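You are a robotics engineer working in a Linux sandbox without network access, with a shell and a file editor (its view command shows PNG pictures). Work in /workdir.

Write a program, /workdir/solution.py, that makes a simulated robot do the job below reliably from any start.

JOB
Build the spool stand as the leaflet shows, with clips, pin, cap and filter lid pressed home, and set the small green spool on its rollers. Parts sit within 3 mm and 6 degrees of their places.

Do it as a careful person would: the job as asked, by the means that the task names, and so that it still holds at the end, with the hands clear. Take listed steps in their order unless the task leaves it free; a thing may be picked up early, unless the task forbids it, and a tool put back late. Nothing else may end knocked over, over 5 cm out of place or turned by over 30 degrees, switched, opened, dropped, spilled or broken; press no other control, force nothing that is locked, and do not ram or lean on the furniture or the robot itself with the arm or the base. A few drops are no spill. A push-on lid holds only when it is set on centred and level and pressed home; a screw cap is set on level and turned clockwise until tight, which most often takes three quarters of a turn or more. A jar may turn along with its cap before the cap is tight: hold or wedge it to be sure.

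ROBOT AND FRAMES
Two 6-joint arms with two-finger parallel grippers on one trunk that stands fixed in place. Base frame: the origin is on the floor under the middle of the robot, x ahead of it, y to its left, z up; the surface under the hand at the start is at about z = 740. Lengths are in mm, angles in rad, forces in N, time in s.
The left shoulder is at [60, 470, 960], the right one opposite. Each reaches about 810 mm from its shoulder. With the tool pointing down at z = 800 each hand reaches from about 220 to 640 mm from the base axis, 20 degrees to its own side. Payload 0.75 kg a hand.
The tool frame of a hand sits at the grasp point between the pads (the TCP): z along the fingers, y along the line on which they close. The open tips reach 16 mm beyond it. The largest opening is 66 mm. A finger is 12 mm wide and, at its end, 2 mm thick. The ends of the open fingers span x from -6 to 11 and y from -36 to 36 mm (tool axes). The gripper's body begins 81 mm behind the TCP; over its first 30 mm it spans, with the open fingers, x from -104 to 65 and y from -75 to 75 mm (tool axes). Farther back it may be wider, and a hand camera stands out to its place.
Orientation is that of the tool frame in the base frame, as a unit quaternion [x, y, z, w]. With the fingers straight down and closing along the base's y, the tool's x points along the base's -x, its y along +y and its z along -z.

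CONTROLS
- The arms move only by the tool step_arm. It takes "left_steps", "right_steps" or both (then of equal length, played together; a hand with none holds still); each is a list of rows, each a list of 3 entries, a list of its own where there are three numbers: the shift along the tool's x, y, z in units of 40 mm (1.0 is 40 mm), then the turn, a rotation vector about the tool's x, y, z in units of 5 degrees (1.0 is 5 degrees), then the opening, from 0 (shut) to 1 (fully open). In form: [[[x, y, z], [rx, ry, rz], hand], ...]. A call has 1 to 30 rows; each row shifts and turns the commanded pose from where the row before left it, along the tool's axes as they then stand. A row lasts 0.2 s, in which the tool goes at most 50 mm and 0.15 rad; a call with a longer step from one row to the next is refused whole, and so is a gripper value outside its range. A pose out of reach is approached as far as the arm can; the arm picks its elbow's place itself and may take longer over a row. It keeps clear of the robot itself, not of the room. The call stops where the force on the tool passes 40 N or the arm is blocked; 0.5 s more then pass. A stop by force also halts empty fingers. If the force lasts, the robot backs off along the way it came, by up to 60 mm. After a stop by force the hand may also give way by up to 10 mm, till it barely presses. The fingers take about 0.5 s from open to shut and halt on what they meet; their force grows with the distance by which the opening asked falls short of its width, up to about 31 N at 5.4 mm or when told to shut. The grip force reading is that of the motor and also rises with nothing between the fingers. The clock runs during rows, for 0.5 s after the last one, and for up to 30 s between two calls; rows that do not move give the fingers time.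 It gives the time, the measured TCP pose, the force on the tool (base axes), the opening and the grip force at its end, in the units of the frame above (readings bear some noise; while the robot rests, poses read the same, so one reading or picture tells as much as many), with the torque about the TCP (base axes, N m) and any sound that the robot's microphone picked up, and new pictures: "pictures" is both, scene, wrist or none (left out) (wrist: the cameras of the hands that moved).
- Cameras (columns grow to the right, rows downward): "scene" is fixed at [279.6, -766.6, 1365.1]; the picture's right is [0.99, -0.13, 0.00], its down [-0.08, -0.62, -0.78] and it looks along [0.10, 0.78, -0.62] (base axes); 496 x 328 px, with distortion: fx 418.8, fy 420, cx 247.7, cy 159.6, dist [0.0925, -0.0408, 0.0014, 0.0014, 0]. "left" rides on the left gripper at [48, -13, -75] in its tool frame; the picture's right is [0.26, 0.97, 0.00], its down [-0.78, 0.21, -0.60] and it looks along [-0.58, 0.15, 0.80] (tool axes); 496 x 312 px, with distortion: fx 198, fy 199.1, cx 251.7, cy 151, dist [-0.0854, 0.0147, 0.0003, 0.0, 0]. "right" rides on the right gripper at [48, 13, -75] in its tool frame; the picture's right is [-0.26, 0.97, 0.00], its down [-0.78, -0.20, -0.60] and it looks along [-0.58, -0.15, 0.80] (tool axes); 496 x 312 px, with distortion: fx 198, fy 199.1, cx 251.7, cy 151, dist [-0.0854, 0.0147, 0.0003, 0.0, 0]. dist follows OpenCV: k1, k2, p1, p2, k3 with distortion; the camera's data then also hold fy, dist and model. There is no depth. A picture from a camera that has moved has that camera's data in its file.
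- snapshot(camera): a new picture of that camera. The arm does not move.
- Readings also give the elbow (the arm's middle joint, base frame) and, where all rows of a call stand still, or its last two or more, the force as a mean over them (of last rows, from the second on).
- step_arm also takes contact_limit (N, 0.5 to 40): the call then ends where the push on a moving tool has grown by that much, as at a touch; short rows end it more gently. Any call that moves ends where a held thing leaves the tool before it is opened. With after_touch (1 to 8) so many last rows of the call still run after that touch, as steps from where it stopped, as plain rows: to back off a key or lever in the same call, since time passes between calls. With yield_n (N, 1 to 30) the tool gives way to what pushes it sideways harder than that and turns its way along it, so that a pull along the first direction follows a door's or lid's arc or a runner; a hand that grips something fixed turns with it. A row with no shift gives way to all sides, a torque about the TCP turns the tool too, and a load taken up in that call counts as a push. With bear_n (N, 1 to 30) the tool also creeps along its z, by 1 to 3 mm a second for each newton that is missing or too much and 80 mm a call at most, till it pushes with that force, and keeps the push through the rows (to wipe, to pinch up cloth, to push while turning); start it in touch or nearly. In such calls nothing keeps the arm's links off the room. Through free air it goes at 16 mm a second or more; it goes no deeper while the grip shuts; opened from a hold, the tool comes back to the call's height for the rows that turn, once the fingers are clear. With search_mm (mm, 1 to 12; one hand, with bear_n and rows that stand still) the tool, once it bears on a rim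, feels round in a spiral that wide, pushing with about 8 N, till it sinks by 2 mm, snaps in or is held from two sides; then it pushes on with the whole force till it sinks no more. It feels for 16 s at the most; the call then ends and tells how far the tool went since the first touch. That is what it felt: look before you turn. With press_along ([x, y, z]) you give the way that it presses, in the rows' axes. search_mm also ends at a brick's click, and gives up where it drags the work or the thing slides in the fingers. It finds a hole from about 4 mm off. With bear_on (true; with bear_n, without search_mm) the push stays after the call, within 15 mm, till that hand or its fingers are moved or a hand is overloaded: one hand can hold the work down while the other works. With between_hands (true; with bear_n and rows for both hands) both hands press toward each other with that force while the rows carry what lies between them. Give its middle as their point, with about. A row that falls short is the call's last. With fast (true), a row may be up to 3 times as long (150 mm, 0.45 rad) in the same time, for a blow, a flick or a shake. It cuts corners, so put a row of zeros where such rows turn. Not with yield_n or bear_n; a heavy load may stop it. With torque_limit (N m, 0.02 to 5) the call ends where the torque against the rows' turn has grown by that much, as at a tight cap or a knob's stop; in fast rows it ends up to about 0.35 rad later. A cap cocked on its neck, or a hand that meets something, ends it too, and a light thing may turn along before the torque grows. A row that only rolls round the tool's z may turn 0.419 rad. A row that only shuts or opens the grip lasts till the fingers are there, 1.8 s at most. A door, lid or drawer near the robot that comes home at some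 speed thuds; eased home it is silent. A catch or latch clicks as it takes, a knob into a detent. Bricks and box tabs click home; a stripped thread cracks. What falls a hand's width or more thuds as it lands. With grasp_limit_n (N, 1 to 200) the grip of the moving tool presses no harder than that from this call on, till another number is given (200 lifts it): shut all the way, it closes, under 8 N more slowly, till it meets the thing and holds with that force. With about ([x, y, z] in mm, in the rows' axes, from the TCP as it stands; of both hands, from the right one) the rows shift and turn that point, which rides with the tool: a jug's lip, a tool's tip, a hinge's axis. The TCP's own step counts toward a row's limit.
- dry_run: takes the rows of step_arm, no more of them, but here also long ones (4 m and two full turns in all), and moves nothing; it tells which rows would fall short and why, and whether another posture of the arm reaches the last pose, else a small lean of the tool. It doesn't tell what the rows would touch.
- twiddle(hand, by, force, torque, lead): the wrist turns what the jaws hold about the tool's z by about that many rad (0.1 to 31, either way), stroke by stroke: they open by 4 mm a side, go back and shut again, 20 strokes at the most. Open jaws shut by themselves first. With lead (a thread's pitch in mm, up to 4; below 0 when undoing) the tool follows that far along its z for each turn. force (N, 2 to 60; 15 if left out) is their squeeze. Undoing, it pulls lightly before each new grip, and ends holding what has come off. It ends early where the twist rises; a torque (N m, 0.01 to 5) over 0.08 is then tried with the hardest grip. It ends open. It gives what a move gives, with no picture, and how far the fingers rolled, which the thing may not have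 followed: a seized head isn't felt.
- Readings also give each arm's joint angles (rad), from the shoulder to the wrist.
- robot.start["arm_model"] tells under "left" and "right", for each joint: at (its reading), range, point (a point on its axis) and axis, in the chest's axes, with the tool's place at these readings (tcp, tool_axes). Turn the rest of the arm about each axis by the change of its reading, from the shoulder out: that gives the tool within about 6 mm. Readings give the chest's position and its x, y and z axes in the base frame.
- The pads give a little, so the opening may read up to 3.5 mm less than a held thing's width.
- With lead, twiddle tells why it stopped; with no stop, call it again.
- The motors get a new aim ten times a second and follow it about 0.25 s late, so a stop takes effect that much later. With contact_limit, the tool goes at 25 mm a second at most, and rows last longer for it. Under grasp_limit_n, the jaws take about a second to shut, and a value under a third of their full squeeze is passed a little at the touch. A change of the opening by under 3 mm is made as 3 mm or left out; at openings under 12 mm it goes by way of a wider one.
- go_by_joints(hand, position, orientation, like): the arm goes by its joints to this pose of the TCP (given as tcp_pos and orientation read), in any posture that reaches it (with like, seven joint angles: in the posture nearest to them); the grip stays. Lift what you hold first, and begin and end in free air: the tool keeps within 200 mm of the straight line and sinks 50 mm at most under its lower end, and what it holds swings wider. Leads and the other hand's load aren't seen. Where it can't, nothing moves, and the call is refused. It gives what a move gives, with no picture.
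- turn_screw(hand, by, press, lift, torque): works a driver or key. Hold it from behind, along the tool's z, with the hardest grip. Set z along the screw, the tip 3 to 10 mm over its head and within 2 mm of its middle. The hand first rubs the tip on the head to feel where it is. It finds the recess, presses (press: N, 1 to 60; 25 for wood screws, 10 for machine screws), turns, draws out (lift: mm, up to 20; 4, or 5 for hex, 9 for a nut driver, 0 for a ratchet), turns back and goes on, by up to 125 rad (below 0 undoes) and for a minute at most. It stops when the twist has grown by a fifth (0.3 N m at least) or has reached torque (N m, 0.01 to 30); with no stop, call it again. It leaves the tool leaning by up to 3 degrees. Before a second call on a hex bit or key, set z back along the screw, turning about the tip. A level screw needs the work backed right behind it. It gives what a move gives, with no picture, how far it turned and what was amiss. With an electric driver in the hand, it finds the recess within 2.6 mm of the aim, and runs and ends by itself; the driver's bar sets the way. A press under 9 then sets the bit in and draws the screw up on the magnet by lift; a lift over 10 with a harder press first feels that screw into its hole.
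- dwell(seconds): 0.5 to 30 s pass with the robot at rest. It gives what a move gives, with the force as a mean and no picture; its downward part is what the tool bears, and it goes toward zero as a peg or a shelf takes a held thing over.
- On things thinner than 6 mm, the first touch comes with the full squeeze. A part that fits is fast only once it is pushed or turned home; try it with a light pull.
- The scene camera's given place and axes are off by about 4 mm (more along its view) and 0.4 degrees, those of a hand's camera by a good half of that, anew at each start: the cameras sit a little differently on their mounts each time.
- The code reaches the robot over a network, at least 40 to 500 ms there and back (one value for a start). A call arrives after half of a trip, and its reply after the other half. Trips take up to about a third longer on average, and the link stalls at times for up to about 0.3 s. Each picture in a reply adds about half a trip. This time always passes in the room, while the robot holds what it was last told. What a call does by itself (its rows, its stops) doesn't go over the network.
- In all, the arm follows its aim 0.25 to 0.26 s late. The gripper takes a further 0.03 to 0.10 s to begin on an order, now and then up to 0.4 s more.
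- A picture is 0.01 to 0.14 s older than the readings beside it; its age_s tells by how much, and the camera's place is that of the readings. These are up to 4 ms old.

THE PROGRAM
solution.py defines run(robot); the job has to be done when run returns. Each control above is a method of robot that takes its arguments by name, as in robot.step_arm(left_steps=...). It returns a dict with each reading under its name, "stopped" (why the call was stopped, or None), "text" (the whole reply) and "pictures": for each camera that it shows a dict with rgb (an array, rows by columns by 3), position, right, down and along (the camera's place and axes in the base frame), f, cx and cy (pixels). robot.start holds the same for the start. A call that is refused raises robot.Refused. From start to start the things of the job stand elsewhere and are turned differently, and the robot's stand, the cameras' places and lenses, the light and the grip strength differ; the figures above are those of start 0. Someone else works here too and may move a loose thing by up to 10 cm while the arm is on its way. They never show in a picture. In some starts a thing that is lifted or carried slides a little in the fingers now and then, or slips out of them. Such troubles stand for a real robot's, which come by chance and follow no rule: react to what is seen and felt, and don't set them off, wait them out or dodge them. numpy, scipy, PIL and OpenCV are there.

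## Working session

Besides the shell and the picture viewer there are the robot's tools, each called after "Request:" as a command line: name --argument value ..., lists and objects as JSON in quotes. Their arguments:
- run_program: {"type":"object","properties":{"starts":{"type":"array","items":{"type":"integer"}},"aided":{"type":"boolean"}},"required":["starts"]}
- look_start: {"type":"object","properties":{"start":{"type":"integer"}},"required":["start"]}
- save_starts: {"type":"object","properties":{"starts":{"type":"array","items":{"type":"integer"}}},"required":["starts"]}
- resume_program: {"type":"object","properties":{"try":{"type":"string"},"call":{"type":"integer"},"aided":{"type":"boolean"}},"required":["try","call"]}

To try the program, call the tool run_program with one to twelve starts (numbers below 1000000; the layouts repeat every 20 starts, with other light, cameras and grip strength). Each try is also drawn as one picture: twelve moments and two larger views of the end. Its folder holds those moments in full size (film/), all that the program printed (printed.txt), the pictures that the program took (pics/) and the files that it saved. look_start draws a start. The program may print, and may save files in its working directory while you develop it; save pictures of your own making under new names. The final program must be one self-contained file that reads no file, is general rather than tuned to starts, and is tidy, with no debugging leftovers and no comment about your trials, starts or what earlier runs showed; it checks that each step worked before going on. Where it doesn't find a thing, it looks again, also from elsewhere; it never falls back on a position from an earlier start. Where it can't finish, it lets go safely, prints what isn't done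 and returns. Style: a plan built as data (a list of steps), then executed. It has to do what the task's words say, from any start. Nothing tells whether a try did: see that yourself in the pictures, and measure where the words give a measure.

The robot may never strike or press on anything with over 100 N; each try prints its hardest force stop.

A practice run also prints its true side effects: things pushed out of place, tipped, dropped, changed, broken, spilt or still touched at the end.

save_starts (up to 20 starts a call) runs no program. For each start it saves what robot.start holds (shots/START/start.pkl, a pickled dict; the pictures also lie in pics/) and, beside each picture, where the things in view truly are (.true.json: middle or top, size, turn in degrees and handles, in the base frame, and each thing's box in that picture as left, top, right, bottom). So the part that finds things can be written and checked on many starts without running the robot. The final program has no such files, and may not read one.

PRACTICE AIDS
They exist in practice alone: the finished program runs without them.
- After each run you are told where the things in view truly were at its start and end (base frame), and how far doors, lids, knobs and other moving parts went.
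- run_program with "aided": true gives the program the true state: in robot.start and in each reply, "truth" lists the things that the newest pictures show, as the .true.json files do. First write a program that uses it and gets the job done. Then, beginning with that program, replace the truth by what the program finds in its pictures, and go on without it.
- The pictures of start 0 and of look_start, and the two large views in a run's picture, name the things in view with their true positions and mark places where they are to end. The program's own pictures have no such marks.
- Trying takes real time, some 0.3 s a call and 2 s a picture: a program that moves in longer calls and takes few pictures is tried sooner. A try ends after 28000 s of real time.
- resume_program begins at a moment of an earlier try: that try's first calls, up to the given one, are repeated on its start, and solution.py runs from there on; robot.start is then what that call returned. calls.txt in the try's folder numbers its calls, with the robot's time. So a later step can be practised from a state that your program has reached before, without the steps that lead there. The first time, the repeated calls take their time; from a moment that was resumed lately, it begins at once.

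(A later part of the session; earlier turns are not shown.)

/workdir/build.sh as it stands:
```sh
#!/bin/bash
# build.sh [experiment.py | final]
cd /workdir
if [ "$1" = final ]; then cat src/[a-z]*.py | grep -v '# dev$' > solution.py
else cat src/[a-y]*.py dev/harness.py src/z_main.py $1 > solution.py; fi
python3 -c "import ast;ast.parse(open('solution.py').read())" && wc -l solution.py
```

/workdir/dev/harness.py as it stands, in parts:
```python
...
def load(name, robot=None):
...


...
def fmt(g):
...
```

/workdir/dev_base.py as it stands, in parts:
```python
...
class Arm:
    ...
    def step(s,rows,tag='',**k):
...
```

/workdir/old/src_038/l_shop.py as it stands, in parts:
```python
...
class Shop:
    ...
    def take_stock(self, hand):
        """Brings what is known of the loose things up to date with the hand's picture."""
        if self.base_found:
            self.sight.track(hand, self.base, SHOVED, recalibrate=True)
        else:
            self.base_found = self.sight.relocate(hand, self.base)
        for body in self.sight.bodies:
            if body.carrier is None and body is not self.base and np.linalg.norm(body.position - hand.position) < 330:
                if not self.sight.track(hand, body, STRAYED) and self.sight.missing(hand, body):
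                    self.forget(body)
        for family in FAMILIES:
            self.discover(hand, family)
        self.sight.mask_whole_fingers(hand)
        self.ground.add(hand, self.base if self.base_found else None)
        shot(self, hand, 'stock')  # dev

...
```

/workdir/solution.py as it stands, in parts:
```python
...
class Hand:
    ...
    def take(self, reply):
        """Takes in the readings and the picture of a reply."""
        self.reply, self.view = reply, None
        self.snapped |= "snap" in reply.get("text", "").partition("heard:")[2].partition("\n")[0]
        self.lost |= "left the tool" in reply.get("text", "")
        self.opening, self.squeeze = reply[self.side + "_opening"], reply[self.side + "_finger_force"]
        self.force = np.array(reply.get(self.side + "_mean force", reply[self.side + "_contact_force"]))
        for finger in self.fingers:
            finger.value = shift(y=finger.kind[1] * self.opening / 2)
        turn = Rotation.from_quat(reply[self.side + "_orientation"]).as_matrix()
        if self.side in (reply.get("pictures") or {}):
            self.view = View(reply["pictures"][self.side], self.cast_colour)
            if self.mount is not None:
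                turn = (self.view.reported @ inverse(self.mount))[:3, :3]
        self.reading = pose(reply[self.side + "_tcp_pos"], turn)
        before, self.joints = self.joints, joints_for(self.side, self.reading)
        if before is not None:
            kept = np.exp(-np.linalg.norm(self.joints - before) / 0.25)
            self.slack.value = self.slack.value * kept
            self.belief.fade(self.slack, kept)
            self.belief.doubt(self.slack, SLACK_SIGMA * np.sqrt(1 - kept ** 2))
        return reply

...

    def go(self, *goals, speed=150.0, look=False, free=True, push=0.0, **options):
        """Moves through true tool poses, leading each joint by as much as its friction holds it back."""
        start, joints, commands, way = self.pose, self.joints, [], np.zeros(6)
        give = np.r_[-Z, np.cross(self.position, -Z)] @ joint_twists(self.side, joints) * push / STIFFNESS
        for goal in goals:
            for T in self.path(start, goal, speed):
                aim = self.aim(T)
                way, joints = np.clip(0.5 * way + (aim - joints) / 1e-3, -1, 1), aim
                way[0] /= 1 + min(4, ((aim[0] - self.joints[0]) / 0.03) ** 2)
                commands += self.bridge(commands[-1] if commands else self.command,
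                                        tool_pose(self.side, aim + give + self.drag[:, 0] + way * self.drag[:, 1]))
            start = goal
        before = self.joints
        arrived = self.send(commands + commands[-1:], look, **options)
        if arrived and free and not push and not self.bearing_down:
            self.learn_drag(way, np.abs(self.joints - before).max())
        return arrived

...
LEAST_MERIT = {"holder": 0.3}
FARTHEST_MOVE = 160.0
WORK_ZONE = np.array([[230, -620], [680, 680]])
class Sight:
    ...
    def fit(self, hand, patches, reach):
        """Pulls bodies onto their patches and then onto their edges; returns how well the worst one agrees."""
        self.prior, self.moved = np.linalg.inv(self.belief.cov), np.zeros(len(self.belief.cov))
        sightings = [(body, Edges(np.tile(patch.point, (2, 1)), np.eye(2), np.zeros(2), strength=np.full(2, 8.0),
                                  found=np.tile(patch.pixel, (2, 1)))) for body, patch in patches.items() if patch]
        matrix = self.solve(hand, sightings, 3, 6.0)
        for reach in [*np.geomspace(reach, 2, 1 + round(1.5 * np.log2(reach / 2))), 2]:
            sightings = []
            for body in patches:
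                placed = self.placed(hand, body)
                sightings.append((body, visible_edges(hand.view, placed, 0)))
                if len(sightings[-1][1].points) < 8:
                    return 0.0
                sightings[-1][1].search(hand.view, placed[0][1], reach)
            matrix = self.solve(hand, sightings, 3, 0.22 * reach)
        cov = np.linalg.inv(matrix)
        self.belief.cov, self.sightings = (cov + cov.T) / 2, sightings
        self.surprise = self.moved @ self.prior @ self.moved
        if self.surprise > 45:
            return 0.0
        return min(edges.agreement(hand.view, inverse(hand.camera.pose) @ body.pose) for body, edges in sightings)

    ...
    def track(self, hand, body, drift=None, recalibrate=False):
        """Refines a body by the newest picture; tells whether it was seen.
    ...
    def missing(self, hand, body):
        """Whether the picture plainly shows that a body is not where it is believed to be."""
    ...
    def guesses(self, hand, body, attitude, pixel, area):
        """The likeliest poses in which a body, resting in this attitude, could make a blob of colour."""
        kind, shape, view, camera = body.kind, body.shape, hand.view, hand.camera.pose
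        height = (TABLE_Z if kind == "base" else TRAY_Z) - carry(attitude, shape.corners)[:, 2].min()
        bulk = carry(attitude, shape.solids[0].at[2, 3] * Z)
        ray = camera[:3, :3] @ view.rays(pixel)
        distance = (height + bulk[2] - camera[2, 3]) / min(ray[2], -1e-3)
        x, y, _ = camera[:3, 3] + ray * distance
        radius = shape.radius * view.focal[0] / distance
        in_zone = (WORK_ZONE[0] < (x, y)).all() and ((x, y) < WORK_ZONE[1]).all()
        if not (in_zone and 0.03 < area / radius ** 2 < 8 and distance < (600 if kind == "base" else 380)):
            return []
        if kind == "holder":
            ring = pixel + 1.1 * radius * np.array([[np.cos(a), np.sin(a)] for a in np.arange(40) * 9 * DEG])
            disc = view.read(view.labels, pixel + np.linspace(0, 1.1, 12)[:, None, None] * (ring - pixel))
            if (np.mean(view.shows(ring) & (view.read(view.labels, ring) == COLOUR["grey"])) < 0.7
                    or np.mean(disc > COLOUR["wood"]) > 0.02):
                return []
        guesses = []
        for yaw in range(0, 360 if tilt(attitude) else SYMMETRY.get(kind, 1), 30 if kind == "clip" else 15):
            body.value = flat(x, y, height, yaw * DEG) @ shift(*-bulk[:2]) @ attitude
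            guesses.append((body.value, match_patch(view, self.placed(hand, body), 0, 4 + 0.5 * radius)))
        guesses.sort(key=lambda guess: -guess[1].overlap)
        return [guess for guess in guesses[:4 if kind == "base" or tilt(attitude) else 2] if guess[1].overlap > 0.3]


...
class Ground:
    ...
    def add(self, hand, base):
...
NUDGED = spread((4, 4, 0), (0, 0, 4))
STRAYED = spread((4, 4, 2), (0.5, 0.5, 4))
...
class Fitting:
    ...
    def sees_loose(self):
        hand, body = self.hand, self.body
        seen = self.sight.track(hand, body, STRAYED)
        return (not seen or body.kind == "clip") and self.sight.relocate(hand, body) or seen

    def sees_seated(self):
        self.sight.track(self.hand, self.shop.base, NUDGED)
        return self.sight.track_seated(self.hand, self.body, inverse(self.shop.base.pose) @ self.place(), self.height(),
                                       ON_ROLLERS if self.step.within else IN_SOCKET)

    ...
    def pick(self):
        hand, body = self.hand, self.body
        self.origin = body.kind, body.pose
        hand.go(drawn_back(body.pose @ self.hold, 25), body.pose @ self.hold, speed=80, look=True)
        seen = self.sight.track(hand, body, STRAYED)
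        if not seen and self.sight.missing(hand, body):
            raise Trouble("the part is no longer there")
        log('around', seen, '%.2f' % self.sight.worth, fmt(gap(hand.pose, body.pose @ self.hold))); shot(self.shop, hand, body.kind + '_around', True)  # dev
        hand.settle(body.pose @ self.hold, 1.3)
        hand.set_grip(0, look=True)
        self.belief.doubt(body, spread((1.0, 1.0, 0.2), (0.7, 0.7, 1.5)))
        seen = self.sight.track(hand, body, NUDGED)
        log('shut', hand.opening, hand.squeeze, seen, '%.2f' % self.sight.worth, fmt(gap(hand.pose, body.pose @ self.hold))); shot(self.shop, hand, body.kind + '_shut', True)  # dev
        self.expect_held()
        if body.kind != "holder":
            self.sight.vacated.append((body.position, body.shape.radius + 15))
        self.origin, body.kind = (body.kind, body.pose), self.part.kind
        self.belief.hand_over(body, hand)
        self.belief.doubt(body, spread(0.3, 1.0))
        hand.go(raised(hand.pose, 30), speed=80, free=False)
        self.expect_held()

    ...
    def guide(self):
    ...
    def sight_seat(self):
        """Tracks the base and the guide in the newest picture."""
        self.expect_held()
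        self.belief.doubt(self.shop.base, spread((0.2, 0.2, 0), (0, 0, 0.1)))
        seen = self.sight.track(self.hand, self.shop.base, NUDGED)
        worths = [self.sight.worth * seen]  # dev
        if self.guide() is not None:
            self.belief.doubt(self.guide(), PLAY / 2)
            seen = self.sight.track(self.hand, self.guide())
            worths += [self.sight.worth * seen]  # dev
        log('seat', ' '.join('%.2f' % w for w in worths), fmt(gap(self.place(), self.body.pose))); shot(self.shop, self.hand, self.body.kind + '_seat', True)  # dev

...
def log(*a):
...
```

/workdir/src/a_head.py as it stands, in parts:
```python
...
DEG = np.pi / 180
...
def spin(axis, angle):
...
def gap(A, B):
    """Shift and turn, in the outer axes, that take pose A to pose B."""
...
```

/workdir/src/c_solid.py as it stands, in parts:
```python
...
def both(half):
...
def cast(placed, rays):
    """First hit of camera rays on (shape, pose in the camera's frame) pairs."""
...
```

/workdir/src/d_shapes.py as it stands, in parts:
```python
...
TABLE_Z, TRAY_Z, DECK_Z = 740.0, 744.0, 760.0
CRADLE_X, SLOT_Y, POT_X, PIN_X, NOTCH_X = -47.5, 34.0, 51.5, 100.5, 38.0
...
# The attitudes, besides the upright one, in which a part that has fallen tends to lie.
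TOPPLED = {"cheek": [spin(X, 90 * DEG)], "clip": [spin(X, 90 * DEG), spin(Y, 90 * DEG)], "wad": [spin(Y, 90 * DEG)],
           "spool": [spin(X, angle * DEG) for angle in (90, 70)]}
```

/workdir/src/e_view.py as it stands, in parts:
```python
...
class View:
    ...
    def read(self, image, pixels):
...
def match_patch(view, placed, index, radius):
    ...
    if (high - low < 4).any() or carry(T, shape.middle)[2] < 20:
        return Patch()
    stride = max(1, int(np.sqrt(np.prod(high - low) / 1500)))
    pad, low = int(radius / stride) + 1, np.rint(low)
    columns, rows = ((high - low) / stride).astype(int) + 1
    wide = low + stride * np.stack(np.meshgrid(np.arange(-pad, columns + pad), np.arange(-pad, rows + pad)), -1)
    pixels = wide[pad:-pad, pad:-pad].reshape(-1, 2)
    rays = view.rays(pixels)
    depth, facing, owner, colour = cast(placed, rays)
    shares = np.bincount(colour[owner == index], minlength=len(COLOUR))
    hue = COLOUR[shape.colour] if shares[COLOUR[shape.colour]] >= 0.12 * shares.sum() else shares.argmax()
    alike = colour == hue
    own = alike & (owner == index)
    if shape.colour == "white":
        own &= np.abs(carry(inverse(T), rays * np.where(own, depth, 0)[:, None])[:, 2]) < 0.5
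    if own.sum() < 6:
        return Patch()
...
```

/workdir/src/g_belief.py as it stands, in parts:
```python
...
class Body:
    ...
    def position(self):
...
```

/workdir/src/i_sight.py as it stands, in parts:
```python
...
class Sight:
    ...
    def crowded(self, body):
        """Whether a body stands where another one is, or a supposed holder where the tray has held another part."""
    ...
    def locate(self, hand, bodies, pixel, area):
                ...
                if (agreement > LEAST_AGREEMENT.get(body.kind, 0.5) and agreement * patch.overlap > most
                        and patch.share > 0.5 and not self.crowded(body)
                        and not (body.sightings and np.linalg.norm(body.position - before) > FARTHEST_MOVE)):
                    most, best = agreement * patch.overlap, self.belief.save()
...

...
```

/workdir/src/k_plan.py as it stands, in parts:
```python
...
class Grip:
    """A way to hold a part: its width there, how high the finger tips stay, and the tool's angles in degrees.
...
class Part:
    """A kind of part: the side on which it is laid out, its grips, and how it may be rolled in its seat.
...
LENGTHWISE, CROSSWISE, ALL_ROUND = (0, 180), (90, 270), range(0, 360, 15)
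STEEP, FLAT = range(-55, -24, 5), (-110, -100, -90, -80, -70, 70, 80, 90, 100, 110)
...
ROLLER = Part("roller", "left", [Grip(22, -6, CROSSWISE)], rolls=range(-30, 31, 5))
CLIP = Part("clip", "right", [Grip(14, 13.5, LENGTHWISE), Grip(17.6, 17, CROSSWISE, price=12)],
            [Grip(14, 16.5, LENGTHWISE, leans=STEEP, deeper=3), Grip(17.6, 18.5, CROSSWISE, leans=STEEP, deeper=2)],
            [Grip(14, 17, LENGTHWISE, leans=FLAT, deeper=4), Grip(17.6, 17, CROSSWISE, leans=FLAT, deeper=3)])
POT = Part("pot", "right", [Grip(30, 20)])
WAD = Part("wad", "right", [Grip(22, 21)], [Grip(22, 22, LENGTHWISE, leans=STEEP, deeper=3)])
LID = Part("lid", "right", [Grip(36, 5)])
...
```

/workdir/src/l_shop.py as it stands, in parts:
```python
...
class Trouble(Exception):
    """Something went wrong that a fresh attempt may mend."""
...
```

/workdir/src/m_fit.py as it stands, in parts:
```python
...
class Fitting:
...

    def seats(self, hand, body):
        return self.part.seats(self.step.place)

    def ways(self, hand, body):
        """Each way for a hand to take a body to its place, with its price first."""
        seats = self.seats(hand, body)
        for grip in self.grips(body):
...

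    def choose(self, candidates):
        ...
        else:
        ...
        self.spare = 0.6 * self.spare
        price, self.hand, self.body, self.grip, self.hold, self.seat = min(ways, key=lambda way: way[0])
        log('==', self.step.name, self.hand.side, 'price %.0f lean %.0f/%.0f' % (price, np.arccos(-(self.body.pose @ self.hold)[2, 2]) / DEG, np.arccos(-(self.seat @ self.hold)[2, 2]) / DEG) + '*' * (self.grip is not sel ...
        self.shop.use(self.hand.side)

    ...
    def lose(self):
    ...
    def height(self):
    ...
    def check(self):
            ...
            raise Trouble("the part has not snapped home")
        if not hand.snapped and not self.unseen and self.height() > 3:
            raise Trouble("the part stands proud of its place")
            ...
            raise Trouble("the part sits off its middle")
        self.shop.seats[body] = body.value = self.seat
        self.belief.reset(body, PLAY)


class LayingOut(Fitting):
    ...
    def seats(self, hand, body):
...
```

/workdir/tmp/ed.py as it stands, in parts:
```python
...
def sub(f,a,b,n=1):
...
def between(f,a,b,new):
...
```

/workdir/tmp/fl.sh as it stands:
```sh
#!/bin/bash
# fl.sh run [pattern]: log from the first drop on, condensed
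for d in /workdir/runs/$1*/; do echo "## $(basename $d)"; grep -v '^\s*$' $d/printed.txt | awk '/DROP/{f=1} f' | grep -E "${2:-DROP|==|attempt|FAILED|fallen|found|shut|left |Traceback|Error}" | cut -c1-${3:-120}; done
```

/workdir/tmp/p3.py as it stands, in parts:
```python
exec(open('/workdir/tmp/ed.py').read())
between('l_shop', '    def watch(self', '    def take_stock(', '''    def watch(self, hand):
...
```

Request:
run_program --starts '[400,401,403,406]' --aided true

```text
start 400: the program ran to its end; ended at 769 s after 298 calls; force stops 0; side effects: none; picture: runs/044_start400/film.png
truly, at the start (base frame, mm): spool stand base middle [432.0, 56.0, 750.0], turned 91.0 degrees; side cheek middle [369.0, 394.0, 770.0], turned -84.0 degrees; spool roller middle [399.0, 308.0, 758.0], turned -84.0 degrees; side cheek middle [429.0, 400.0, 770.0], turned -84.0 degrees; spool roller middle [405.0, 253.0, 758.0], turned -84.0 degrees; filter pot middle [434.0, -185.0, 761.0], turned -75.0 degrees; filter wad middle [452.0, -253.0, 759.0], turned -75.0 degrees; guide pulley middle [524.0, -234.0, 751.0], turned -75.0 degrees; small green spool middle [519.0, 357.0, 814.0], turned -84.0 degrees; axle clip middle [360.0, -199.0, 756.0], turned -75.0 degrees; axle clip middle [374.0, -252.0, 756.0], turned -75.0 degrees; axle clip middle [388.0, -305.0, 756.0], turned -75.0 degrees; axle clip middle [402.0, -358.0, 756.0], turned -75.0 degrees; filter lid middle [471.0, -325.0, 752.0], turned -75.0 degrees; pulley pin middle [507.0, -166.0, 764.0], turned -75.0 degrees; pin cap middle [543.0, -306.0, 751.0], turned -75.0 degrees
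truly, at the end (base frame, mm): spool stand base middle [423.0, -12.0, 750.0], turned -24.0 degrees; side cheek middle [366.0, -24.0, 772.0], turned -24.0 degrees; spool roller middle [345.0, 22.0, 780.0], turned -24.0 degrees; side cheek middle [395.0, 38.0, 772.0], turned 156.0 degrees; spool roller middle [414.0, -9.0, 780.0], turned 155.0 degrees; filter pot middle [432.0, -180.0, 761.0], turned -76.0 degrees; guide pulley middle [522.0, -230.0, 751.0], turned -76.0 degrees; small green spool middle [519.0, 357.0, 814.0], turned -84.0 degrees; axle clip middle [429.0, 23.0, 798.0], turned -23.0 degrees; axle clip middle [400.0, -39.0, 798.0], turned 156.0 degrees; axle clip middle [360.0, 54.0, 798.0], turned -23.0 degrees; axle clip middle [470.0, -34.0, 753.0], turned 45.0 degrees; filter lid middle [468.0, -321.0, 752.0], turned -76.0 degrees; pin cap middle [540.0, -302.0, 751.0], turned -75.0 degrees; spool stand parts tray middle [459.0, 349.0, 746.0], turned -84.0 degrees; spool stand fittings tray middle [457.0, -259.0, 748.0], turned -75.0 degrees

start 401: the program ran to its end; ended at 561 s after 234 calls; force stops 0; side effects: none; picture: runs/044_start401/film.png
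truly, at the start (base frame, mm): spool stand base middle [476.0, 100.0, 750.0], turned -74.0 degrees; side cheek middle [331.0, 474.0, 770.0], turned -85.0 degrees; spool roller middle [359.0, 387.0, 758.0], turned -85.0 degrees; side cheek middle [391.0, 479.0, 770.0], turned -85.0 degrees; spool roller middle [364.0, 332.0, 758.0], turned -85.0 degrees; filter pot middle [389.0, -148.0, 761.0], turned -75.0 degrees; filter wad middle [407.0, -215.0, 759.0], turned -75.0 degrees; guide pulley middle [480.0, -195.0, 751.0], turned -75.0 degrees; small green spool middle [481.0, 434.0, 814.0], turned -85.0 degrees; axle clip middle [315.0, -163.0, 756.0], turned -75.0 degrees; axle clip middle [330.0, -216.0, 756.0], turned -75.0 degrees; axle clip middle [344.0, -269.0, 756.0], turned -75.0 degrees; axle clip middle [359.0, -322.0, 756.0], turned -75.0 degrees; filter lid middle [427.0, -287.0, 752.0], turned -75.0 degrees; pulley pin middle [461.0, -128.0, 764.0], turned -75.0 degrees; pin cap middle [500.0, -267.0, 751.0], turned -75.0 degrees
truly, at the end (base frame, mm): spool stand base middle [356.0, 15.0, 750.0], turned -25.0 degrees; side cheek middle [299.0, 4.0, 772.0], turned -25.0 degrees; spool roller middle [278.0, 51.0, 780.0], turned -25.0 degrees; side cheek middle [327.0, 66.0, 772.0], turned 155.0 degrees; spool roller middle [347.0, 18.0, 780.0], turned 156.0 degrees; filter pot middle [387.0, -148.0, 761.0], turned -75.0 degrees; filter wad middle [406.0, -216.0, 759.0], turned -75.0 degrees; guide pulley middle [478.0, -196.0, 751.0], turned -75.0 degrees; small green spool middle [481.0, 434.0, 814.0], turned -85.0 degrees; axle clip middle [333.0, -12.0, 798.0], turned 156.0 degrees; axle clip middle [292.0, 82.0, 798.0], turned -22.0 degrees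; axle clip middle [361.0, 50.0, 798.0], turned -25.0 degrees; axle clip middle [264.0, 20.0, 798.0], turned -25.0 degrees; filter lid middle [425.0, -288.0, 752.0], turned -75.0 degrees; pulley pin middle [460.0, -129.0, 764.0], turned -75.0 degrees; pin cap middle [497.0, -269.0, 751.0], turned -75.0 degrees

start 403: the program ran to its end; ended at 861 s after 374 calls; force stops 4, the hardest at 40 N; side effects: none; picture: runs/044_start403/film.png
truly, at the start (base frame, mm): spool stand base middle [486.0, 37.0, 750.0], turned 67.0 degrees; side cheek middle [345.0, 430.0, 770.0], turned -87.0 degrees; spool roller middle [369.0, 342.0, 758.0], turned -87.0 degrees; side cheek middle [405.0, 433.0, 770.0], turned -87.0 degrees; spool roller middle [372.0, 287.0, 758.0], turned -87.0 degrees; filter pot middle [432.0, -186.0, 761.0], turned -80.0 degrees; filter wad middle [443.0, -255.0, 759.0], turned -80.0 degrees; guide pulley middle [517.0, -242.0, 751.0], turned -80.0 degrees; small green spool middle [493.0, 383.0, 814.0], turned -87.0 degrees; axle clip middle [357.0, -193.0, 756.0], turned -80.0 degrees; axle clip middle [366.0, -247.0, 756.0], turned -80.0 degrees; axle clip middle [375.0, -302.0, 756.0], turned -80.0 degrees; axle clip middle [384.0, -356.0, 756.0], turned -80.0 degrees; filter lid middle [456.0, -329.0, 752.0], turned -80.0 degrees; pulley pin middle [506.0, -173.0, 764.0], turned -80.0 degrees; pin cap middle [530.0, -316.0, 751.0], turned -80.0 degrees
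truly, at the end (base frame, mm): spool stand base middle [422.0, -19.0, 750.0], turned -28.0 degrees; side cheek middle [365.0, -26.0, 772.0], turned -28.0 degrees; spool roller middle [347.0, 21.0, 780.0], turned -28.0 degrees; side cheek middle [396.0, 34.0, 772.0], turned -28.0 degrees; spool roller middle [414.0, -15.0, 780.0], turned 152.0 degrees; filter pot middle [458.0, -164.0, 761.0], turned -83.0 degrees; filter wad middle [443.0, -255.0, 759.0], turned -80.0 degrees; guide pulley middle [517.0, -243.0, 751.0], turned -80.0 degrees; small green spool middle [449.0, 364.0, 814.0], turned -71.0 degrees; axle clip middle [357.0, -194.0, 756.0], turned -80.0 degrees; axle clip middle [363.0, 52.0, 798.0], turned -28.0 degrees; axle clip middle [430.0, 16.0, 798.0], turned -28.0 degrees; axle clip middle [423.0, -215.0, 753.0], turned -160.0 degrees; filter lid middle [456.0, -329.0, 752.0], turned -80.0 degrees; pin cap middle [530.0, -317.0, 751.0], turned -80.0 degrees; spool stand parts tray middle [389.0, 345.0, 746.0], turned -73.0 degrees

start 406: the program ran to its end; ended at 724 s after 258 calls; force stops 5, the hardest at 53 N; side effects: none; picture: runs/044_start406/film.png
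truly, at the start (base frame, mm): spool stand base middle [450.0, 57.0, 750.0], turned 21.0 degrees; side cheek middle [402.0, 399.0, 770.0], turned -88.0 degrees; spool roller middle [425.0, 311.0, 758.0], turned -88.0 degrees; side cheek middle [461.0, 401.0, 770.0], turned -88.0 degrees; spool roller middle [427.0, 256.0, 758.0], turned -88.0 degrees; filter pot middle [485.0, -136.0, 761.0], turned -96.0 degrees; filter wad middle [478.0, -206.0, 759.0], turned -96.0 degrees; guide pulley middle [553.0, -214.0, 751.0], turned -96.0 degrees; small green spool middle [548.0, 351.0, 814.0], turned -88.0 degrees; axle clip middle [411.0, -123.0, 756.0], turned -96.0 degrees; axle clip middle [406.0, -178.0, 756.0], turned -96.0 degrees; axle clip middle [400.0, -233.0, 756.0], turned -96.0 degrees; axle clip middle [394.0, -288.0, 756.0], turned -96.0 degrees; filter lid middle [470.0, -280.0, 752.0], turned -96.0 degrees; pulley pin middle [560.0, -144.0, 764.0], turned -96.0 degrees; pin cap middle [545.0, -288.0, 751.0], turned -96.0 degrees
truly, at the end (base frame, mm): spool stand base middle [431.0, 6.0, 750.0], turned -17.0 degrees; side cheek middle [376.0, -13.0, 772.0], turned -17.0 degrees; spool roller middle [349.0, 29.0, 780.0], turned -17.0 degrees; side cheek middle [395.0, 52.0, 772.0], turned 163.0 degrees; spool roller middle [421.0, 9.0, 780.0], turned 164.0 degrees; filter pot middle [548.0, -122.0, 761.0], turned -97.0 degrees; filter wad middle [536.0, -191.0, 759.0], turned -96.0 degrees; guide pulley middle [608.0, -200.0, 751.0], turned -96.0 degrees; small green spool middle [548.0, 350.0, 814.0], turned -88.0 degrees; axle clip middle [432.0, 41.0, 798.0], turned 165.0 degrees; axle clip middle [359.0, 63.0, 798.0], turned -17.0 degrees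; axle clip middle [461.0, -222.0, 756.0], turned -87.0 degrees; axle clip middle [511.0, -43.0, 769.0], turned 17.0 degrees; filter lid middle [531.0, -272.0, 752.0], turned -97.0 degrees; pulley pin middle [620.0, -131.0, 764.0], turned -99.0 degrees; pin cap middle [600.0, -275.0, 751.0], turned -97.0 degrees
```

```bash
cd /workdir && tmp/fl.sh 044 'DROP|==|attempt|FAILED|fallen|found (cl|ro)|Traceback|Error'
```

```text
## 044_start400
 93 DROP row 1 of 12
roller in its notches, attempt 1: the part is not in the fingers
 98 found roller [403.4 285.  757.3] 0.84 0.86
 99 == roller in its notches left price 5 lean 0/0
100 fallen roller [403.2 284.1 758.4] tilt 0 true [402.0, 279.0, 758.0] 90
123 == clip over an axle right price 54 lean 10/10*
125 found clip [ 408.1 -355.1  744. ] 1.00 0.94
129 DROP row 3 of 14
clip over an axle, attempt 1: the part is not in the fingers
153 found clip [ 421.9 -307.7  750.9] 0.75 0.68
154 == clip over an axle right price 54 lean 10/10*
155 found clip [ 412.  -331.3  752.9] 0.80 0.92
clip over an axle, attempt 2: the part is not as it was
156 == clip over an axle right price 55 lean 10/10*
157 found clip [ 363.8 -195.3  743.5] 1.00 0.94
157 fallen clip [ 364.1 -195.5  755.5] tilt 2 true [360.0, -199.0, 756.0] 0
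170 == clip over an axle right price 110 lean 15/15*
171 found clip [ 391.7 -301.9  744. ] 0.87 0.93
171 fallen clip [ 391.5 -300.8  756. ] tilt 5 true [386.0, -305.0, 756.0] 9
183 == clip over an axle right price 68 lean 1/0*
184 found clip [ 421.4 -311.   753.2] 0.72 0.77
clip over an axle, attempt 1: the part is not as it was
185 == clip over an axle right price 84 lean 1/0*
186 found clip [ 406.4 -312.4  738.1] 0.78 0.91
clip over an axle, attempt 2: the part is not as it was
187 == clip over an axle right price 39 lean 6/0*
188 found clip [ 375.9 -245.3  742. ] 0.93 0.94
clip over an axle, attempt 3: the part is not as it was
189 == clip over an axle right price 22 lean 2/0
190 found clip [ 376.2 -248.2  744.3] 1.00 0.94
190 fallen clip [ 376.3 -248.3  756.3] tilt 1 true [372.0, -251.0, 756.0] 0
203 == clip over an axle right price 41 lean 1/0*
204 found clip [ 410.7 -333.4  750.9] 0.97 0.92
clip over an axle, attempt 1: the part is not as it was
205 == clip over an axle right price 43 lean 1/0*
206 found clip [ 411.  -329.   755.2] 0.95 0.90
206 fallen clip [ 408.2 -317.3  755.5] tilt 89 true [402.0, -323.0, 753.0] 90
220 == clip over an axle right price 95 lean 50/40*
221 found clip [477.5 -58.6 752.2] 0.92 0.87
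clip over an axle, attempt 2: the part is not as it was
222 == clip over an axle right price 53 lean 1/5
223 found clip [478.4 -57.9 747.1] 0.91 0.79
223 fallen clip [477.9 -57.8 759.1] tilt 2 true [475.0, -58.0, 769.0] 90
clip over an axle, attempt 3: the part does not go home
276 found clip [482.8 -35.6 751. ] 0.67 0.86
276 == clip over an axle right price 70 lean 4/0*
277 found clip [468.  -25.1 736.5] 0.94 0.92
clip over an axle, attempt 4: the part is not as it was
278 == clip over an axle right price 258 lean 4/5
279 found clip [467.4 -28.2 737.9] 0.73 0.87
279 fallen clip [468.  -27.7 749.9] tilt 4 true [470.0, -34.0, 753.0] 90
clip over an axle, attempt 5: the part is not in the fingers
286 == clip over an axle left price 293 lean 18/20*
288 found clip [471.1  57.1 747.9] 0.76 0.70
clip over an axle, attempt 6: the part is not as it was
289 found clip [494.3 -38.6 751.7] 0.67 0.87
292 == clip over an axle right price 200 lean 7/10*
293 found clip [481.5 -37.8 750.5] 0.97 0.91
clip over an axle, attempt 7: the part is not as it was
294 == clip over an axle left price 300 lean 20/20*
296 found clip [473.6 -27.5 742.1] 0.68 0.76
clip over an axle, attempt 8: the part is not as it was
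FAILED clip over an axle the part is not as it was
## 044_start401
102 DROP row 7 of 13
roller in its notches, attempt 1: the part is not in the fingers
107 found roller [346.4 164.5 756.2] 0.94 0.75
109 == roller in its notches left price 4 lean 0/0
110 fallen roller [347.  164.4 754.5] tilt 0 true [341.0, 169.0, 754.0] 90
124 == clip over an axle right price 47 lean 5/5*
126 found clip [ 356.4 -328.2  744. ] 1.00 0.96
130 DROP row 1 of 13
clip over an axle, attempt 1: the part is not in the fingers
146 found clip [ 358.1 -328.7  743.7] 0.85 0.88
147 == clip over an axle right price 47 lean 5/5*
148 found clip [ 347.  -250.8  741.7] 1.00 0.53
clip over an axle, attempt 2: the part is not as it was
149 == clip over an axle right price 47 lean 5/5*
150 found clip [ 344.9 -274.7  742.2] 0.86 0.96
150 fallen clip [ 345.2 -274.6  754.2] tilt 1 true [344.0, -269.0, 756.0] 0
163 == clip over an axle right price 49 lean 4/5*
164 found clip [ 330.8 -220.6  742.6] 1.00 0.92
164 fallen clip [ 331.  -220.4  754.6] tilt 1 true [329.0, -216.0, 756.0] 0
178 == clip over an axle right price 22 lean 0/0
179 found clip [ 316.9 -167.4  744.3] 1.00 0.95
179 fallen clip [ 316.8 -167.5  756.3] tilt 1 true [314.0, -163.0, 756.0] 0
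184 DROP row 10 of 22
clip over an axle, attempt 1: the part is not in the fingers
189 found clip [ 327.8 -102.9  740.1] 0.97 0.78
198 found clip [ 357.7 -327.8  744.1] 0.89 0.91
199 == clip over an axle right price 21 lean 4/0
200 found clip [ 328.2 -104.6  741.3] 1.00 0.87
200 fallen clip [ 328.1 -104.7  753.3] tilt 1 true [325.0, -100.0, 752.0] 0
215 == clip over an axle right price 23 lean 1/0
216 found clip [ 358.8 -327.6  742.7] 0.97 0.92
216 fallen clip [ 358.8 -328.   754.7] tilt 2 true [358.0, -322.0, 756.0] 0
## 044_start403
175 DROP row 7 of 13
clip over an axle, attempt 1: the part is not in the fingers
180 found clip [ 409.5 -217.5  753.5] 1.00 0.84
181 == clip over an axle right price 52 lean 10/10*
182 found clip [ 379.9 -300.1  741.4] 0.91 0.95
182 fallen clip [ 380.3 -300.2  753.4] tilt 2 true [375.0, -301.0, 756.0] 0
220 == clip over an axle right price 51 lean 10/10*
221 found clip [ 369.3 -245.9  742.8] 0.90 0.95
221 fallen clip [ 369.6 -245.8  754.8] tilt 2 true [366.0, -247.0, 756.0] 0
236 == clip over an axle right price 22 lean 0/0
237 found clip [ 428.  -214.9  735.3] 0.88 0.75
clip over an axle, attempt 1: the part is not as it was
238 == clip over an axle right price 100 lean 3/0*
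239 found clip [ 362.1 -189.1  745. ] 0.95 0.92
clip over an axle, attempt 2: the part is not as it was
240 == clip over an axle right price 22 lean 2/0
241 found clip [ 426.3 -213.5  737.3] 0.93 0.89
clip over an axle, attempt 3: the part is not as it was
242 == clip over an axle right price 88 lean 17/15*
243 found clip [ 423.3 -196.6  750.1] 0.96 0.80
clip over an axle, attempt 4: the part is not as it was
244 found clip [ 359.2 -192.   745.4] 1.00 0.94
244 == clip over an axle right price 108 lean 10/10*
245 found clip [ 425.4 -213.2  741.2] 0.58 0.90
clip over an axle, attempt 5: the part is not as it was
246 == clip over an axle right price 98 lean 17/20*
247 found clip [ 422.3 -197.   749.5] 0.96 0.77
clip over an axle, attempt 6: the part is not as it was
248 == clip over an axle right price 107 lean 10/10*
249 found clip [ 427.1 -213.1  740.6] 0.68 0.91
clip over an axle, attempt 7: the part is not as it was
250 == clip over an axle right price 104 lean 12/15*
251 found clip [ 428.9 -217.1  740.5] 0.87 0.87
251 fallen clip [ 428.5 -216.3  752.5] tilt 5 true [418.0, -218.0, 753.0] 90
clip over an axle, attempt 8: the part is not in the fingers
FAILED clip over an axle the part is not in the fingers
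258 == clip over an axle right price 147 lean 9/10*
259 found clip [ 417.6 -216.4  753.5] 0.90 0.91
clip over an axle, attempt 1: the part is not as it was
260 == clip over an axle right price 248 lean 8/10*
261 found clip [ 421.3 -219.   745.2] 0.83 0.85
261 fallen clip [ 432.4 -214.5  744.3] tilt 94 true [423.0, -216.0, 753.0] 90
clip over an axle, attempt 2: the part is not in the fingers
273 found clip [ 416.3 -218.   753.8] 0.87 0.88
273 == clip over an axle right price 22 lean 3/0
274 found clip [ 431.  -212.5  738.6] 0.88 0.91
clip over an axle, attempt 3: the part is not as it was
275 == clip over an axle right price 77 lean 6/5*
276 found clip [ 363.  -189.5  745. ] 0.94 0.93
clip over an axle, attempt 4: the part is not as it was
277 == clip over an axle right price 22 lean 2/0
278 found clip [ 430.2 -211.9  737.9] 0.91 0.93
clip over an axle, attempt 5: the part is not as it was
279 == clip over an axle right price 28 lean 1/0
280 fallen clip [ 430.8 -212.1  751.2] tilt 1 true [423.0, -216.0, 753.0] 90
clip over an axle, attempt 6: the part does not go home
325 == clip over an axle right price 35 lean 1/0
326 found clip [ 431.2 -211.9  738.4] 0.71 0.90
326 fallen clip [ 431.  -211.6  750.4] tilt 2 true [422.0, -215.0, 753.0] 90
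clip over an axle, attempt 7: the part does not go home
370 found clip [ 378.8 -188.2  752.2] 0.87 0.94
370 == clip over an axle right price 34 lean 4/0
371 found clip [ 450.4 -204.3  752.1] 0.94 0.59
clip over an axle, attempt 8: the part is not as it was
FAILED clip over an axle the part is not as it was
## 044_start406
 90 DROP row 5 of 14
roller in its notches, attempt 1: the part is not in the fingers
 95 found roller [403.3 293.5 760.5] 0.75 0.94
 96 == roller in its notches left price 2 lean 1/0
 97 fallen roller [403.4 294.7 759.1] tilt 0 true [401.0, 295.0, 759.0] 90
111 == clip over an axle right price 58 lean 10/10*
113 found clip [ 393.  -289.5  744. ] 0.72 0.91
120 DROP row 6 of 18
clip over an axle, attempt 1: the part is not in the fingers
137 found clip [ 426.7 -192.9  749.9] 0.82 0.76
139 == clip over an axle right price 59 lean 10/10*
140 found clip [ 409.3 -191.   744.8] 0.79 0.93
clip over an axle, attempt 2: the part is not as it was
141 found clip [ 398.8 -118.2  754.4] 1.00 0.93
141 == clip over an axle right price 87 lean 12/10*
142 found clip [ 411.9 -123.3  745.6] 0.87 0.98
clip over an axle, attempt 3: the part is not as it was
143 == clip over an axle right price 71 lean 10/10*
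144 found clip [ 418.2 -208.   752.9] 1.00 0.89
clip over an axle, attempt 4: the part is not as it was
145 == clip over an axle right price 92 lean 14/15*
146 found clip [ 413.  -119.8  742.2] 0.95 0.95
clip over an axle, attempt 5: the part is not as it was
147 found clip [ 401.2 -234.1  742.7] 0.97 0.93
147 == clip over an axle right price 70 lean 12/10*
148 found clip [ 411.9 -124.4  741.8] 0.82 0.97
148 fallen clip [ 411.6 -124.4  753.8] tilt 1 true [411.0, -124.0, 756.0] 0
165 == clip over an axle right price 118 lean 9/10*
166 found clip [ 408.2 -180.5  739.9] 0.85 0.94
166 fallen clip [ 408.6 -180.4  751.9] tilt 2 true [405.0, -180.0, 756.0] 0
205 == clip over an axle right price 91 lean 12/10*
206 found clip [ 448.3 -263.9  751.4] 0.82 0.89
clip over an axle, attempt 1: the part is not as it was
207 == clip over an axle right price 88 lean 9/10*
208 found clip [ 408.8 -219.7  746.7] 1.00 0.57
clip over an axle, attempt 2: the part is not as it was
209 == clip over an axle right price 66 lean 11/10*
210 found clip [ 459.  -247.7  729.7] 0.72 0.71
clip over an axle, attempt 3: the part is not as it was
211 == clip over an axle right price 87 lean 11/10
212 found clip [ 404.4 -218.2  752.3] 0.83 0.63
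clip over an axle, attempt 4: the part is not as it was
213 == clip over an axle right price 50 lean 12/10*
214 found clip [ 405.9 -212.1  749.3] 0.89 0.66
214 fallen clip [ 404.4 -224.   749.1] tilt 91 true [400.0, -233.0, 756.0] 13
clip over an axle, attempt 5: the part is not in the fingers
226 found clip [ 488.3 -217.9  751. ] 1.00 0.86
226 == clip over an axle right price 23 lean 2/0
227 found clip [ 509.4 -252.4  754. ] 0.93 0.93
clip over an axle, attempt 6: the part is not as it was
228 == clip over an axle right price 54 lean 10/10*
229 found clip [ 462.6 -221.3  743.5] 0.96 0.93
clip over an axle, attempt 7: the part is not as it was
230 == clip over an axle right price 23 lean 1/0
231 found clip [ 523.1 -221.   752.9] 0.89 0.80
clip over an axle, attempt 8: the part is not as it was
FAILED clip over an axle the part is not as it was
231 == clip over an axle right price 125 lean 20/20*
233 found clip [ 508.8 -251.5  752. ] 0.98 0.83
233 fallen clip [ 513.7 -240.6  752.3] tilt 88 true [511.0, -240.0, 753.0] 90
252 found clip [ 462.5 -222.3  743. ] 0.88 0.92
252 == clip over an axle right price 111 lean 35/55*
253 found clip [506.  -46.9 754.5] 0.87 0.87
clip over an axle, attempt 1: the part is not as it was
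254 == clip over an axle right price 62 lean 6/10
255 found clip [489.1 -53.  752.9] 1.00 0.70
clip over an axle, attempt 2: the part is not as it was
clip over an axle, attempt 3: no hand reaches both the part and its place
FAILED clip over an axle no hand reaches both the part and its place
```

```bash
cd /workdir && python3 - <<'EOF'
import glob,re,collections
lifts=collections.Counter(); slides=collections.Counter(); out=[]
for d in sorted(glob.glob('runs/0[2-9]*')):
    try: L=[l.rstrip() for l in open(d+'/printed.txt') if l.strip()]
    except: continue
    cur=None; dropped=False; slid=False;shut=None
    for l in L:
        w=l.split()
        if len(w)>2 and w[1]=='==': cur=w[2]; dropped=False; slid=False; shut=None
        if len(w)>2 and w[1]=='DROP': dropped=True
        if len(w)>2 and w[1]=='shut':
            shut=float(w[2])
            if shut>3: lifts[cur]+=1
        if len(w)>2 and w[1]=='load' and not slid and cur:
            v=[float(x) for x in re.findall(r'-?[\d.]+',l.split('[')[1])]
            if (max(abs(v[0]),abs(v[2]))>4.5 or abs(v[4])>8): slides[cur]+=1
            slid=True
        if 'not in the fingers' in l and 'attempt' in l and not dropped and shut and shut>3: out.append((d[5:],cur,l[:70],shut))
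print(lifts); print(slides)
for o in out: print(o)
EOF
python3 tmp/sum.py 044_start403 | grep -vE '^\s*$|things' | sed -E 's/\([lr][0-9]+,0\/0\)//g' | head -12 | cut -c1-220; python3 tmp/sum.py 042_start407 | grep -vE '^\s*$|things' | sed -E 's/\([lr][0-9]+,0\/0\)//g' | head -12 | cut -c1-220
```

```text
Counter({'clip': 393, 'cheek': 252, 'roller': 228, 'wad': 119, 'spool': 112, 'filter': 91, 'pin': 87, 'lid': 85, 'pulley': 73, 'cap': 71})
Counter({'cheek': 6, 'clip': 5, 'spool': 4, 'wad': 3, 'cap': 2, 'lid': 1})
('022_start24', 'pin', 'pin in its hole, attempt 1: the part is not in the fingers', 6.4)
('022_start27', 'pin', 'pin in its hole, attempt 1: the part is not in the fingers', 6.6)
('032_start37', 'clip', 'clip over an axle, attempt 1: the part is not in the fingers', 20.2)
('032_start44', 'roller', 'roller in its notches, attempt 1: the part is not in the fingers', 20.8)
('037_start96', 'roller', 'roller in its notches, attempt 1: the part is not in the fingers', 20.7)
('038_start407', 'spool', 'spool on the rollers, attempt 1: the part is not in the fingers', 44.6)
('042_start407', 'roller', 'roller in its notches, attempt 1: the part is not in the fingers', 20.5)
('044_start403', 'clip', 'clip over an axle, attempt 8: the part is not in the fingers', 22.8)
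## 044_start403
   32:cheek(l6,5/5).ttt 46:cheek(l7,1/0).t.<-11,4,-15> 
   ! 56 reseat inf -> 10
  .<-10,11,-15>t.<-7,11,-12>tttt 69:roller(l7,0/10) 
   !roller in its notches, attempt 1: the part is not as it was
   ! 72 forget roller [371.2 344.9 758. ]
   72:roller(l8,0/10).t.tttt 90:roller.tt.t.t.ttttt.<1,-2,-27>ttttttt 
   !roller in its notches, attempt 1: the part has shifted in the fingers
   152:roller.ttt 168:clip(r53,10/10*) 
   !175 DROP row 7 of 13
   !179 forget clip [432.2  19.  825.8]
   !clip over an axle, attempt 1: the part is not in the fingers
## 042_start407
   37:cheek(l9,10/10).t.tttt 56:cheek(l9,1/0).tt.tttt?0.<-7,1,-10>ttt 
   !cheek in its slot, attempt 1: the part stands proud of its place
   83:cheek(l2,7/0).t.tttt.ttttt.ttt.ttt 121:roller(l6,5/7).tttt 135:roller 
   !146 forget roller [356.6 244.1 791.6]
   !roller in its notches, attempt 1: the part is not in the fingers
   150:roller 
   !151 fallen roller [355.8 243.1 759. ] tilt 0 true [349.0, 246.0, 758.0] 90
  .tt.t.ttt.<-1,1,9>.<-1,1,9>tt.<-1,1,8>tt.<-1,1,10>tttt 185:spool(l6,10/5) 
   !190 DROP row 4 of 13
   !194 forget spool [343.7 -17.5 905.8]
   !spool on the rollers, attempt 1: the part is not in the fingers
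```

```bash
cd /workdir && cat > tmp/p1.py <<'EOF'
exec(open('tmp/ed.py').read())
between('k_plan', 'CLIP = Part(', 'POT = Part(', '''CLIP = Part("clip", "right", [Grip(14, 13.5, LENGTHWISE), Grip(17.6, 17, CROSSWISE, price=12)])
''')
sub('k_plan', ', [Grip(22, 22, LENGTHWISE, leans=STEEP, deeper=3)])', ')')
between('d_shapes', 'TOPPLED = {', '\n\n\n', 'TOPPLED = {"cheek": [spin(X, 90 * DEG)], "spool": [spin(X, angle * DEG) for angle in (90, 70)]}') if '\n\n\n' in open('src/d_shapes.py').read().split('TOPPLED = {')[1] else print('no')
EOF
cat tmp/ed.py; python3 tmp/p1.py; tail -6 src/d_shapes.py; grep -n -A3 '^CLIP' src/k_plan.py; python3 - <<'EOF'
import glob,re,collections
c=collections.Counter()
for d in sorted(glob.glob('/workdir/runs/03[3-8]*')):
    L=[l.rstrip() for l in open(d+'/printed.txt') if l.strip()]
    for l in L:
        w=l.split()
        if len(w)>2 and w[1]=='==': cur=w[2]
        if len(w)>2 and w[1]=='left':
            c[cur,w[2],'snapped' in l]+=1
            if w[2]=='False' and 'snapped' not in l: print(d[-14:],l[:80],cur)
print(sorted(c.items()))
EOF
```

```text
def _p(f): return f if '/' in f else '/workdir/src/'+f+'.py'
def sub(f,a,b,n=1):
    f=_p(f);s=open(f).read();assert s.count(a)>=1,(f,a);open(f,'w').write(s.replace(a,b,n))
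def between(f,a,b,new):
    f=_p(f);s=open(f).read();i=s.index(a);j=s.index(b,i+1) if b else len(s);open(f,'w').write(s[:i]+new+s[j:])
SHAPES = make_shapes()
SYMMETRY = {"base": 360, "cheek": 180, "roller": 180, "clip": 180, "spool": 180, "holder": 90}
# The attitudes, besides the upright one, in which a part that has fallen tends to lie.
TOPPLED = {"cheek": [spin(X, 90 * DEG)], "spool": [spin(X, angle * DEG) for angle in (90, 70)]}


72:CLIP = Part("clip", "right", [Grip(14, 13.5, LENGTHWISE), Grip(17.6, 17, CROSSWISE, price=12)])
73-POT = Part("pot", "right", [Grip(30, 20)])
74-WAD = Part("wad", "right", [Grip(22, 21)])
75-LID = Part("lid", "right", [Grip(36, 5)])
[(('cap', 'True', False), 3), (('cap', 'True', True), 40), (('cheek', 'True', False), 96), (('clip', 'True', True), 166), (('filter', 'True', False), 41), (('lid', 'True', False), 4), (('lid', 'True', True), 40), (('pin', 'False', True), 1), (('pin', 'True', False), 21), (('pin', 'True', True), 39), (('pulley', 'True', False), 40), (('roller', 'True', False), 94), (('spool', 'True', False), 64), (('wad', 'True', False), 41)]
```

```bash
cd /workdir && cat > tmp/p1.py <<'EOF'
exec(open('tmp/ed.py').read())
between('m_fit', '        if not hand.snapped and not self.unseen and self.height() > 3:', '        self.shop.seats[body] =', '''        if not hand.snapped and self.unseen:
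            self.lose()
            raise Trouble("the part is not to be seen in its place")
        if not hand.snapped and self.height() > 3:
            raise Trouble("the part stands proud of its place")
        ends = (body.value - self.seat)[1, 3] + np.array(both(0.75 * NOTCH_X)) * body.value[0, 1]
        if step.within and np.abs(ends).max() > step.within + 0.3 * self.attempt:
            raise Trouble("the part sits off its middle")
''')
sub('i_sight', '''and patch.share > 0.5 and not self.crowded(body)
''', '''and patch.share > 0.5 and body.position[2] > TABLE_Z - 2 * fallen - 9 * (not fallen)
                        and not self.crowded(body)
''') if 0 else None
EOF
python3 tmp/p1.py; cat > tmp/bm.py <<'EOF'
exec(open('dev_vis.py').read())
for d in sorted(glob.glob('runs/03[2-8]*')):
    ck=sorted(glob.glob(d+'/ck*.pkl'))
    if len(ck)<3: continue
    try: P=[load(c).base.pose for c in (ck[0],ck[1],ck[-1])]
    except Exception as e: print(d,e); continue
    g=[gap(P[0],p) for p in P[1:]]
    if np.linalg.norm(g[1][:2])>8: print(d,[fmt(x) for x in g])
EOF
python3 tmp/bm.py
```

```text
(no output)
```

```bash
cd /workdir && cat > tmp/p1.py <<'EOF'
exec(open('tmp/ed.py').read())
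sub('i_sight', '''        self.belief.cov, self.sightings = (cov + cov.T) / 2, sightings
        self.surprise = self.moved @ self.prior @ self.moved
        if self.surprise > 45:
''', '''        self.belief.cov = (cov + cov.T) / 2
        if self.moved @ self.prior @ self.moved > GREATEST_SURPRISE:
''')
sub('i_sight', 'FARTHEST_MOVE = 160.0', 'FARTHEST_MOVE, GREATEST_SURPRISE = 160.0, 45.0')
sub('m_fit', '''        seen = self.sight.track(hand, body, STRAYED)
        if not seen and self.sight.missing(hand, body):
            raise Trouble("the part is no longer there")
        log('around', seen,''', '''        if not self.sight.track(hand, body, STRAYED) and self.sight.missing(hand, body):
            raise Trouble("the part is no longer there")
        log('around', self.sight.worth > 0,''')
sub('m_fit', '''        seen = self.sight.track(hand, body, NUDGED)
        log('shut', hand.opening, hand.squeeze, seen,''', '''        self.sight.track(hand, body, NUDGED)
        log('shut', hand.opening, hand.reply[hand.side + '_finger_force'], self.sight.worth > 0,''')
sub('m_fit', '''        seen = self.sight.track(self.hand, self.shop.base, NUDGED)
        worths = [self.sight.worth * seen]''', '''        self.sight.track(self.hand, self.shop.base, NUDGED)
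        worths = [self.sight.worth]''')
sub('m_fit', '''            seen = self.sight.track(self.hand, self.guide())
            worths += [self.sight.worth * seen]''', '''            self.sight.track(self.hand, self.guide())
            worths += [self.sight.worth]''')
sub('h_hand', '''        self.reply, self.view = reply, None
''', '''        self.reply = reply  # dev
        self.view = None
''')
sub('h_hand', '''        self.opening, self.squeeze = reply[self.side + "_opening"], reply[self.side + "_finger_force"]
''', '''        self.opening = reply[self.side + "_opening"]
''')
sub('h_hand', 'push=0.0, **options):', 'push=0.0):')
sub('h_hand', 'commands[-1:], look, **options)', 'commands[-1:], look)')
sub('i_sight', '4 + 0.5 * radius', '4 + 0.5 * radius')
EOF
python3 tmp/p1.py; ./build.sh final; cat > tmp/lint.py <<'EOF'
import ast,collections,re
src=open('/workdir/solution.py').read(); t=ast.parse(src)
loads=collections.Counter(); 
for n in ast.walk(t):
    if isinstance(n,ast.Name) and isinstance(n.ctx,ast.Load): loads[n.id]+=1
    if isinstance(n,ast.Attribute) and isinstance(n.ctx,ast.Load): loads[n.attr]+=1
    if isinstance(n,ast.keyword): loads['kw:'+str(n.arg)]+=1
import builtins
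defined=set(dir(builtins))
for n in ast.walk(t):
    if isinstance(n,(ast.FunctionDef,ast.ClassDef)):
        defined.add(n.name)
        if not loads[n.name] and not n.name.startswith('__') and n.name!='run': print('unused def',n.name)
    if isinstance(n,ast.Name) and isinstance(n.ctx,ast.Store): defined.add(n.id)
    if isinstance(n,ast.arg): defined.add(n.arg)
    if isinstance(n,ast.ExceptHandler) and n.name: defined.add(n.name)
    if isinstance(n,(ast.Import,ast.ImportFrom)):
        for a in n.names:
            defined.add(a.asname or a.name)
            if not loads[a.asname or a.name]: print('unused import',a.name)
    if isinstance(n,ast.Attribute) and isinstance(n.ctx,ast.Store) and not loads[n.attr]: print('unused attr',n.attr,n.lineno)
    if isinstance(n,ast.FunctionDef):
        L={m.id for m in ast.walk(n) if isinstance(m,ast.Name) and isinstance(m.ctx,ast.Load)}
        for m in ast.walk(n):
            if isinstance(m,ast.Name) and isinstance(m.ctx,ast.Store) and m.id not in L and m.id!='_': print('unused local',n.name,m.id,m.lineno)
        for a in n.args.args:
            if a.arg not in L and a.arg!='self': print('unused arg',n.name,a.arg)
for n in t.body:
    if isinstance(n,ast.Assign):
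        for m in ast.walk(n):
            if isinstance(m,ast.Name) and isinstance(m.ctx,ast.Store) and not loads[m.id]: print('unused global',m.id)
for n in ast.walk(t):
    if isinstance(n,ast.Name) and n.id not in defined: print('undefined',n.id,n.lineno)
print('long lines',[(i+1,len(l)) for i,l in enumerate(src.split('\n')) if len(l)>125])
print(re.findall(r'.*(?:\blog\(|shot\(|dump\(|truth|open\().*',src))
EOF
python3 tmp/lint.py
```

```text
2117 solution.py
unused local match_patch facing 533
unused arg outline eye
unused arg seats hand
unused arg seats body
unused local choose price 1741
unused arg grips body
unused arg seats hand
long lines [(288, 129)]
['            self.snapshot()', '    def snapshot(self):']
```

```bash
cd /workdir && cat > tmp/p1.py <<'EOF'
exec(open('tmp/ed.py').read())
sub('e_view', '    depth, facing, owner, colour = cast(placed, rays)', '    depth, _, owner, colour = cast(placed, rays)')
sub('m_fit', '        price, self.hand, self.body, self.grip, self.hold, self.seat = min(ways, key=lambda way: way[0])\n', '''        _, self.hand, self.body, self.grip, self.hold, self.seat = min(ways, key=lambda way: way[0])
        price = min(way[0] for way in ways)  # dev
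''')
sub('m_fit', 'def seats(self, hand, body):', 'def seats(self, body):', 2)
sub('m_fit', 'self.seats(hand, body)', 'self.seats(body)')
EOF
python3 tmp/p1.py; ./build.sh
```

```text
2309 solution.py
```

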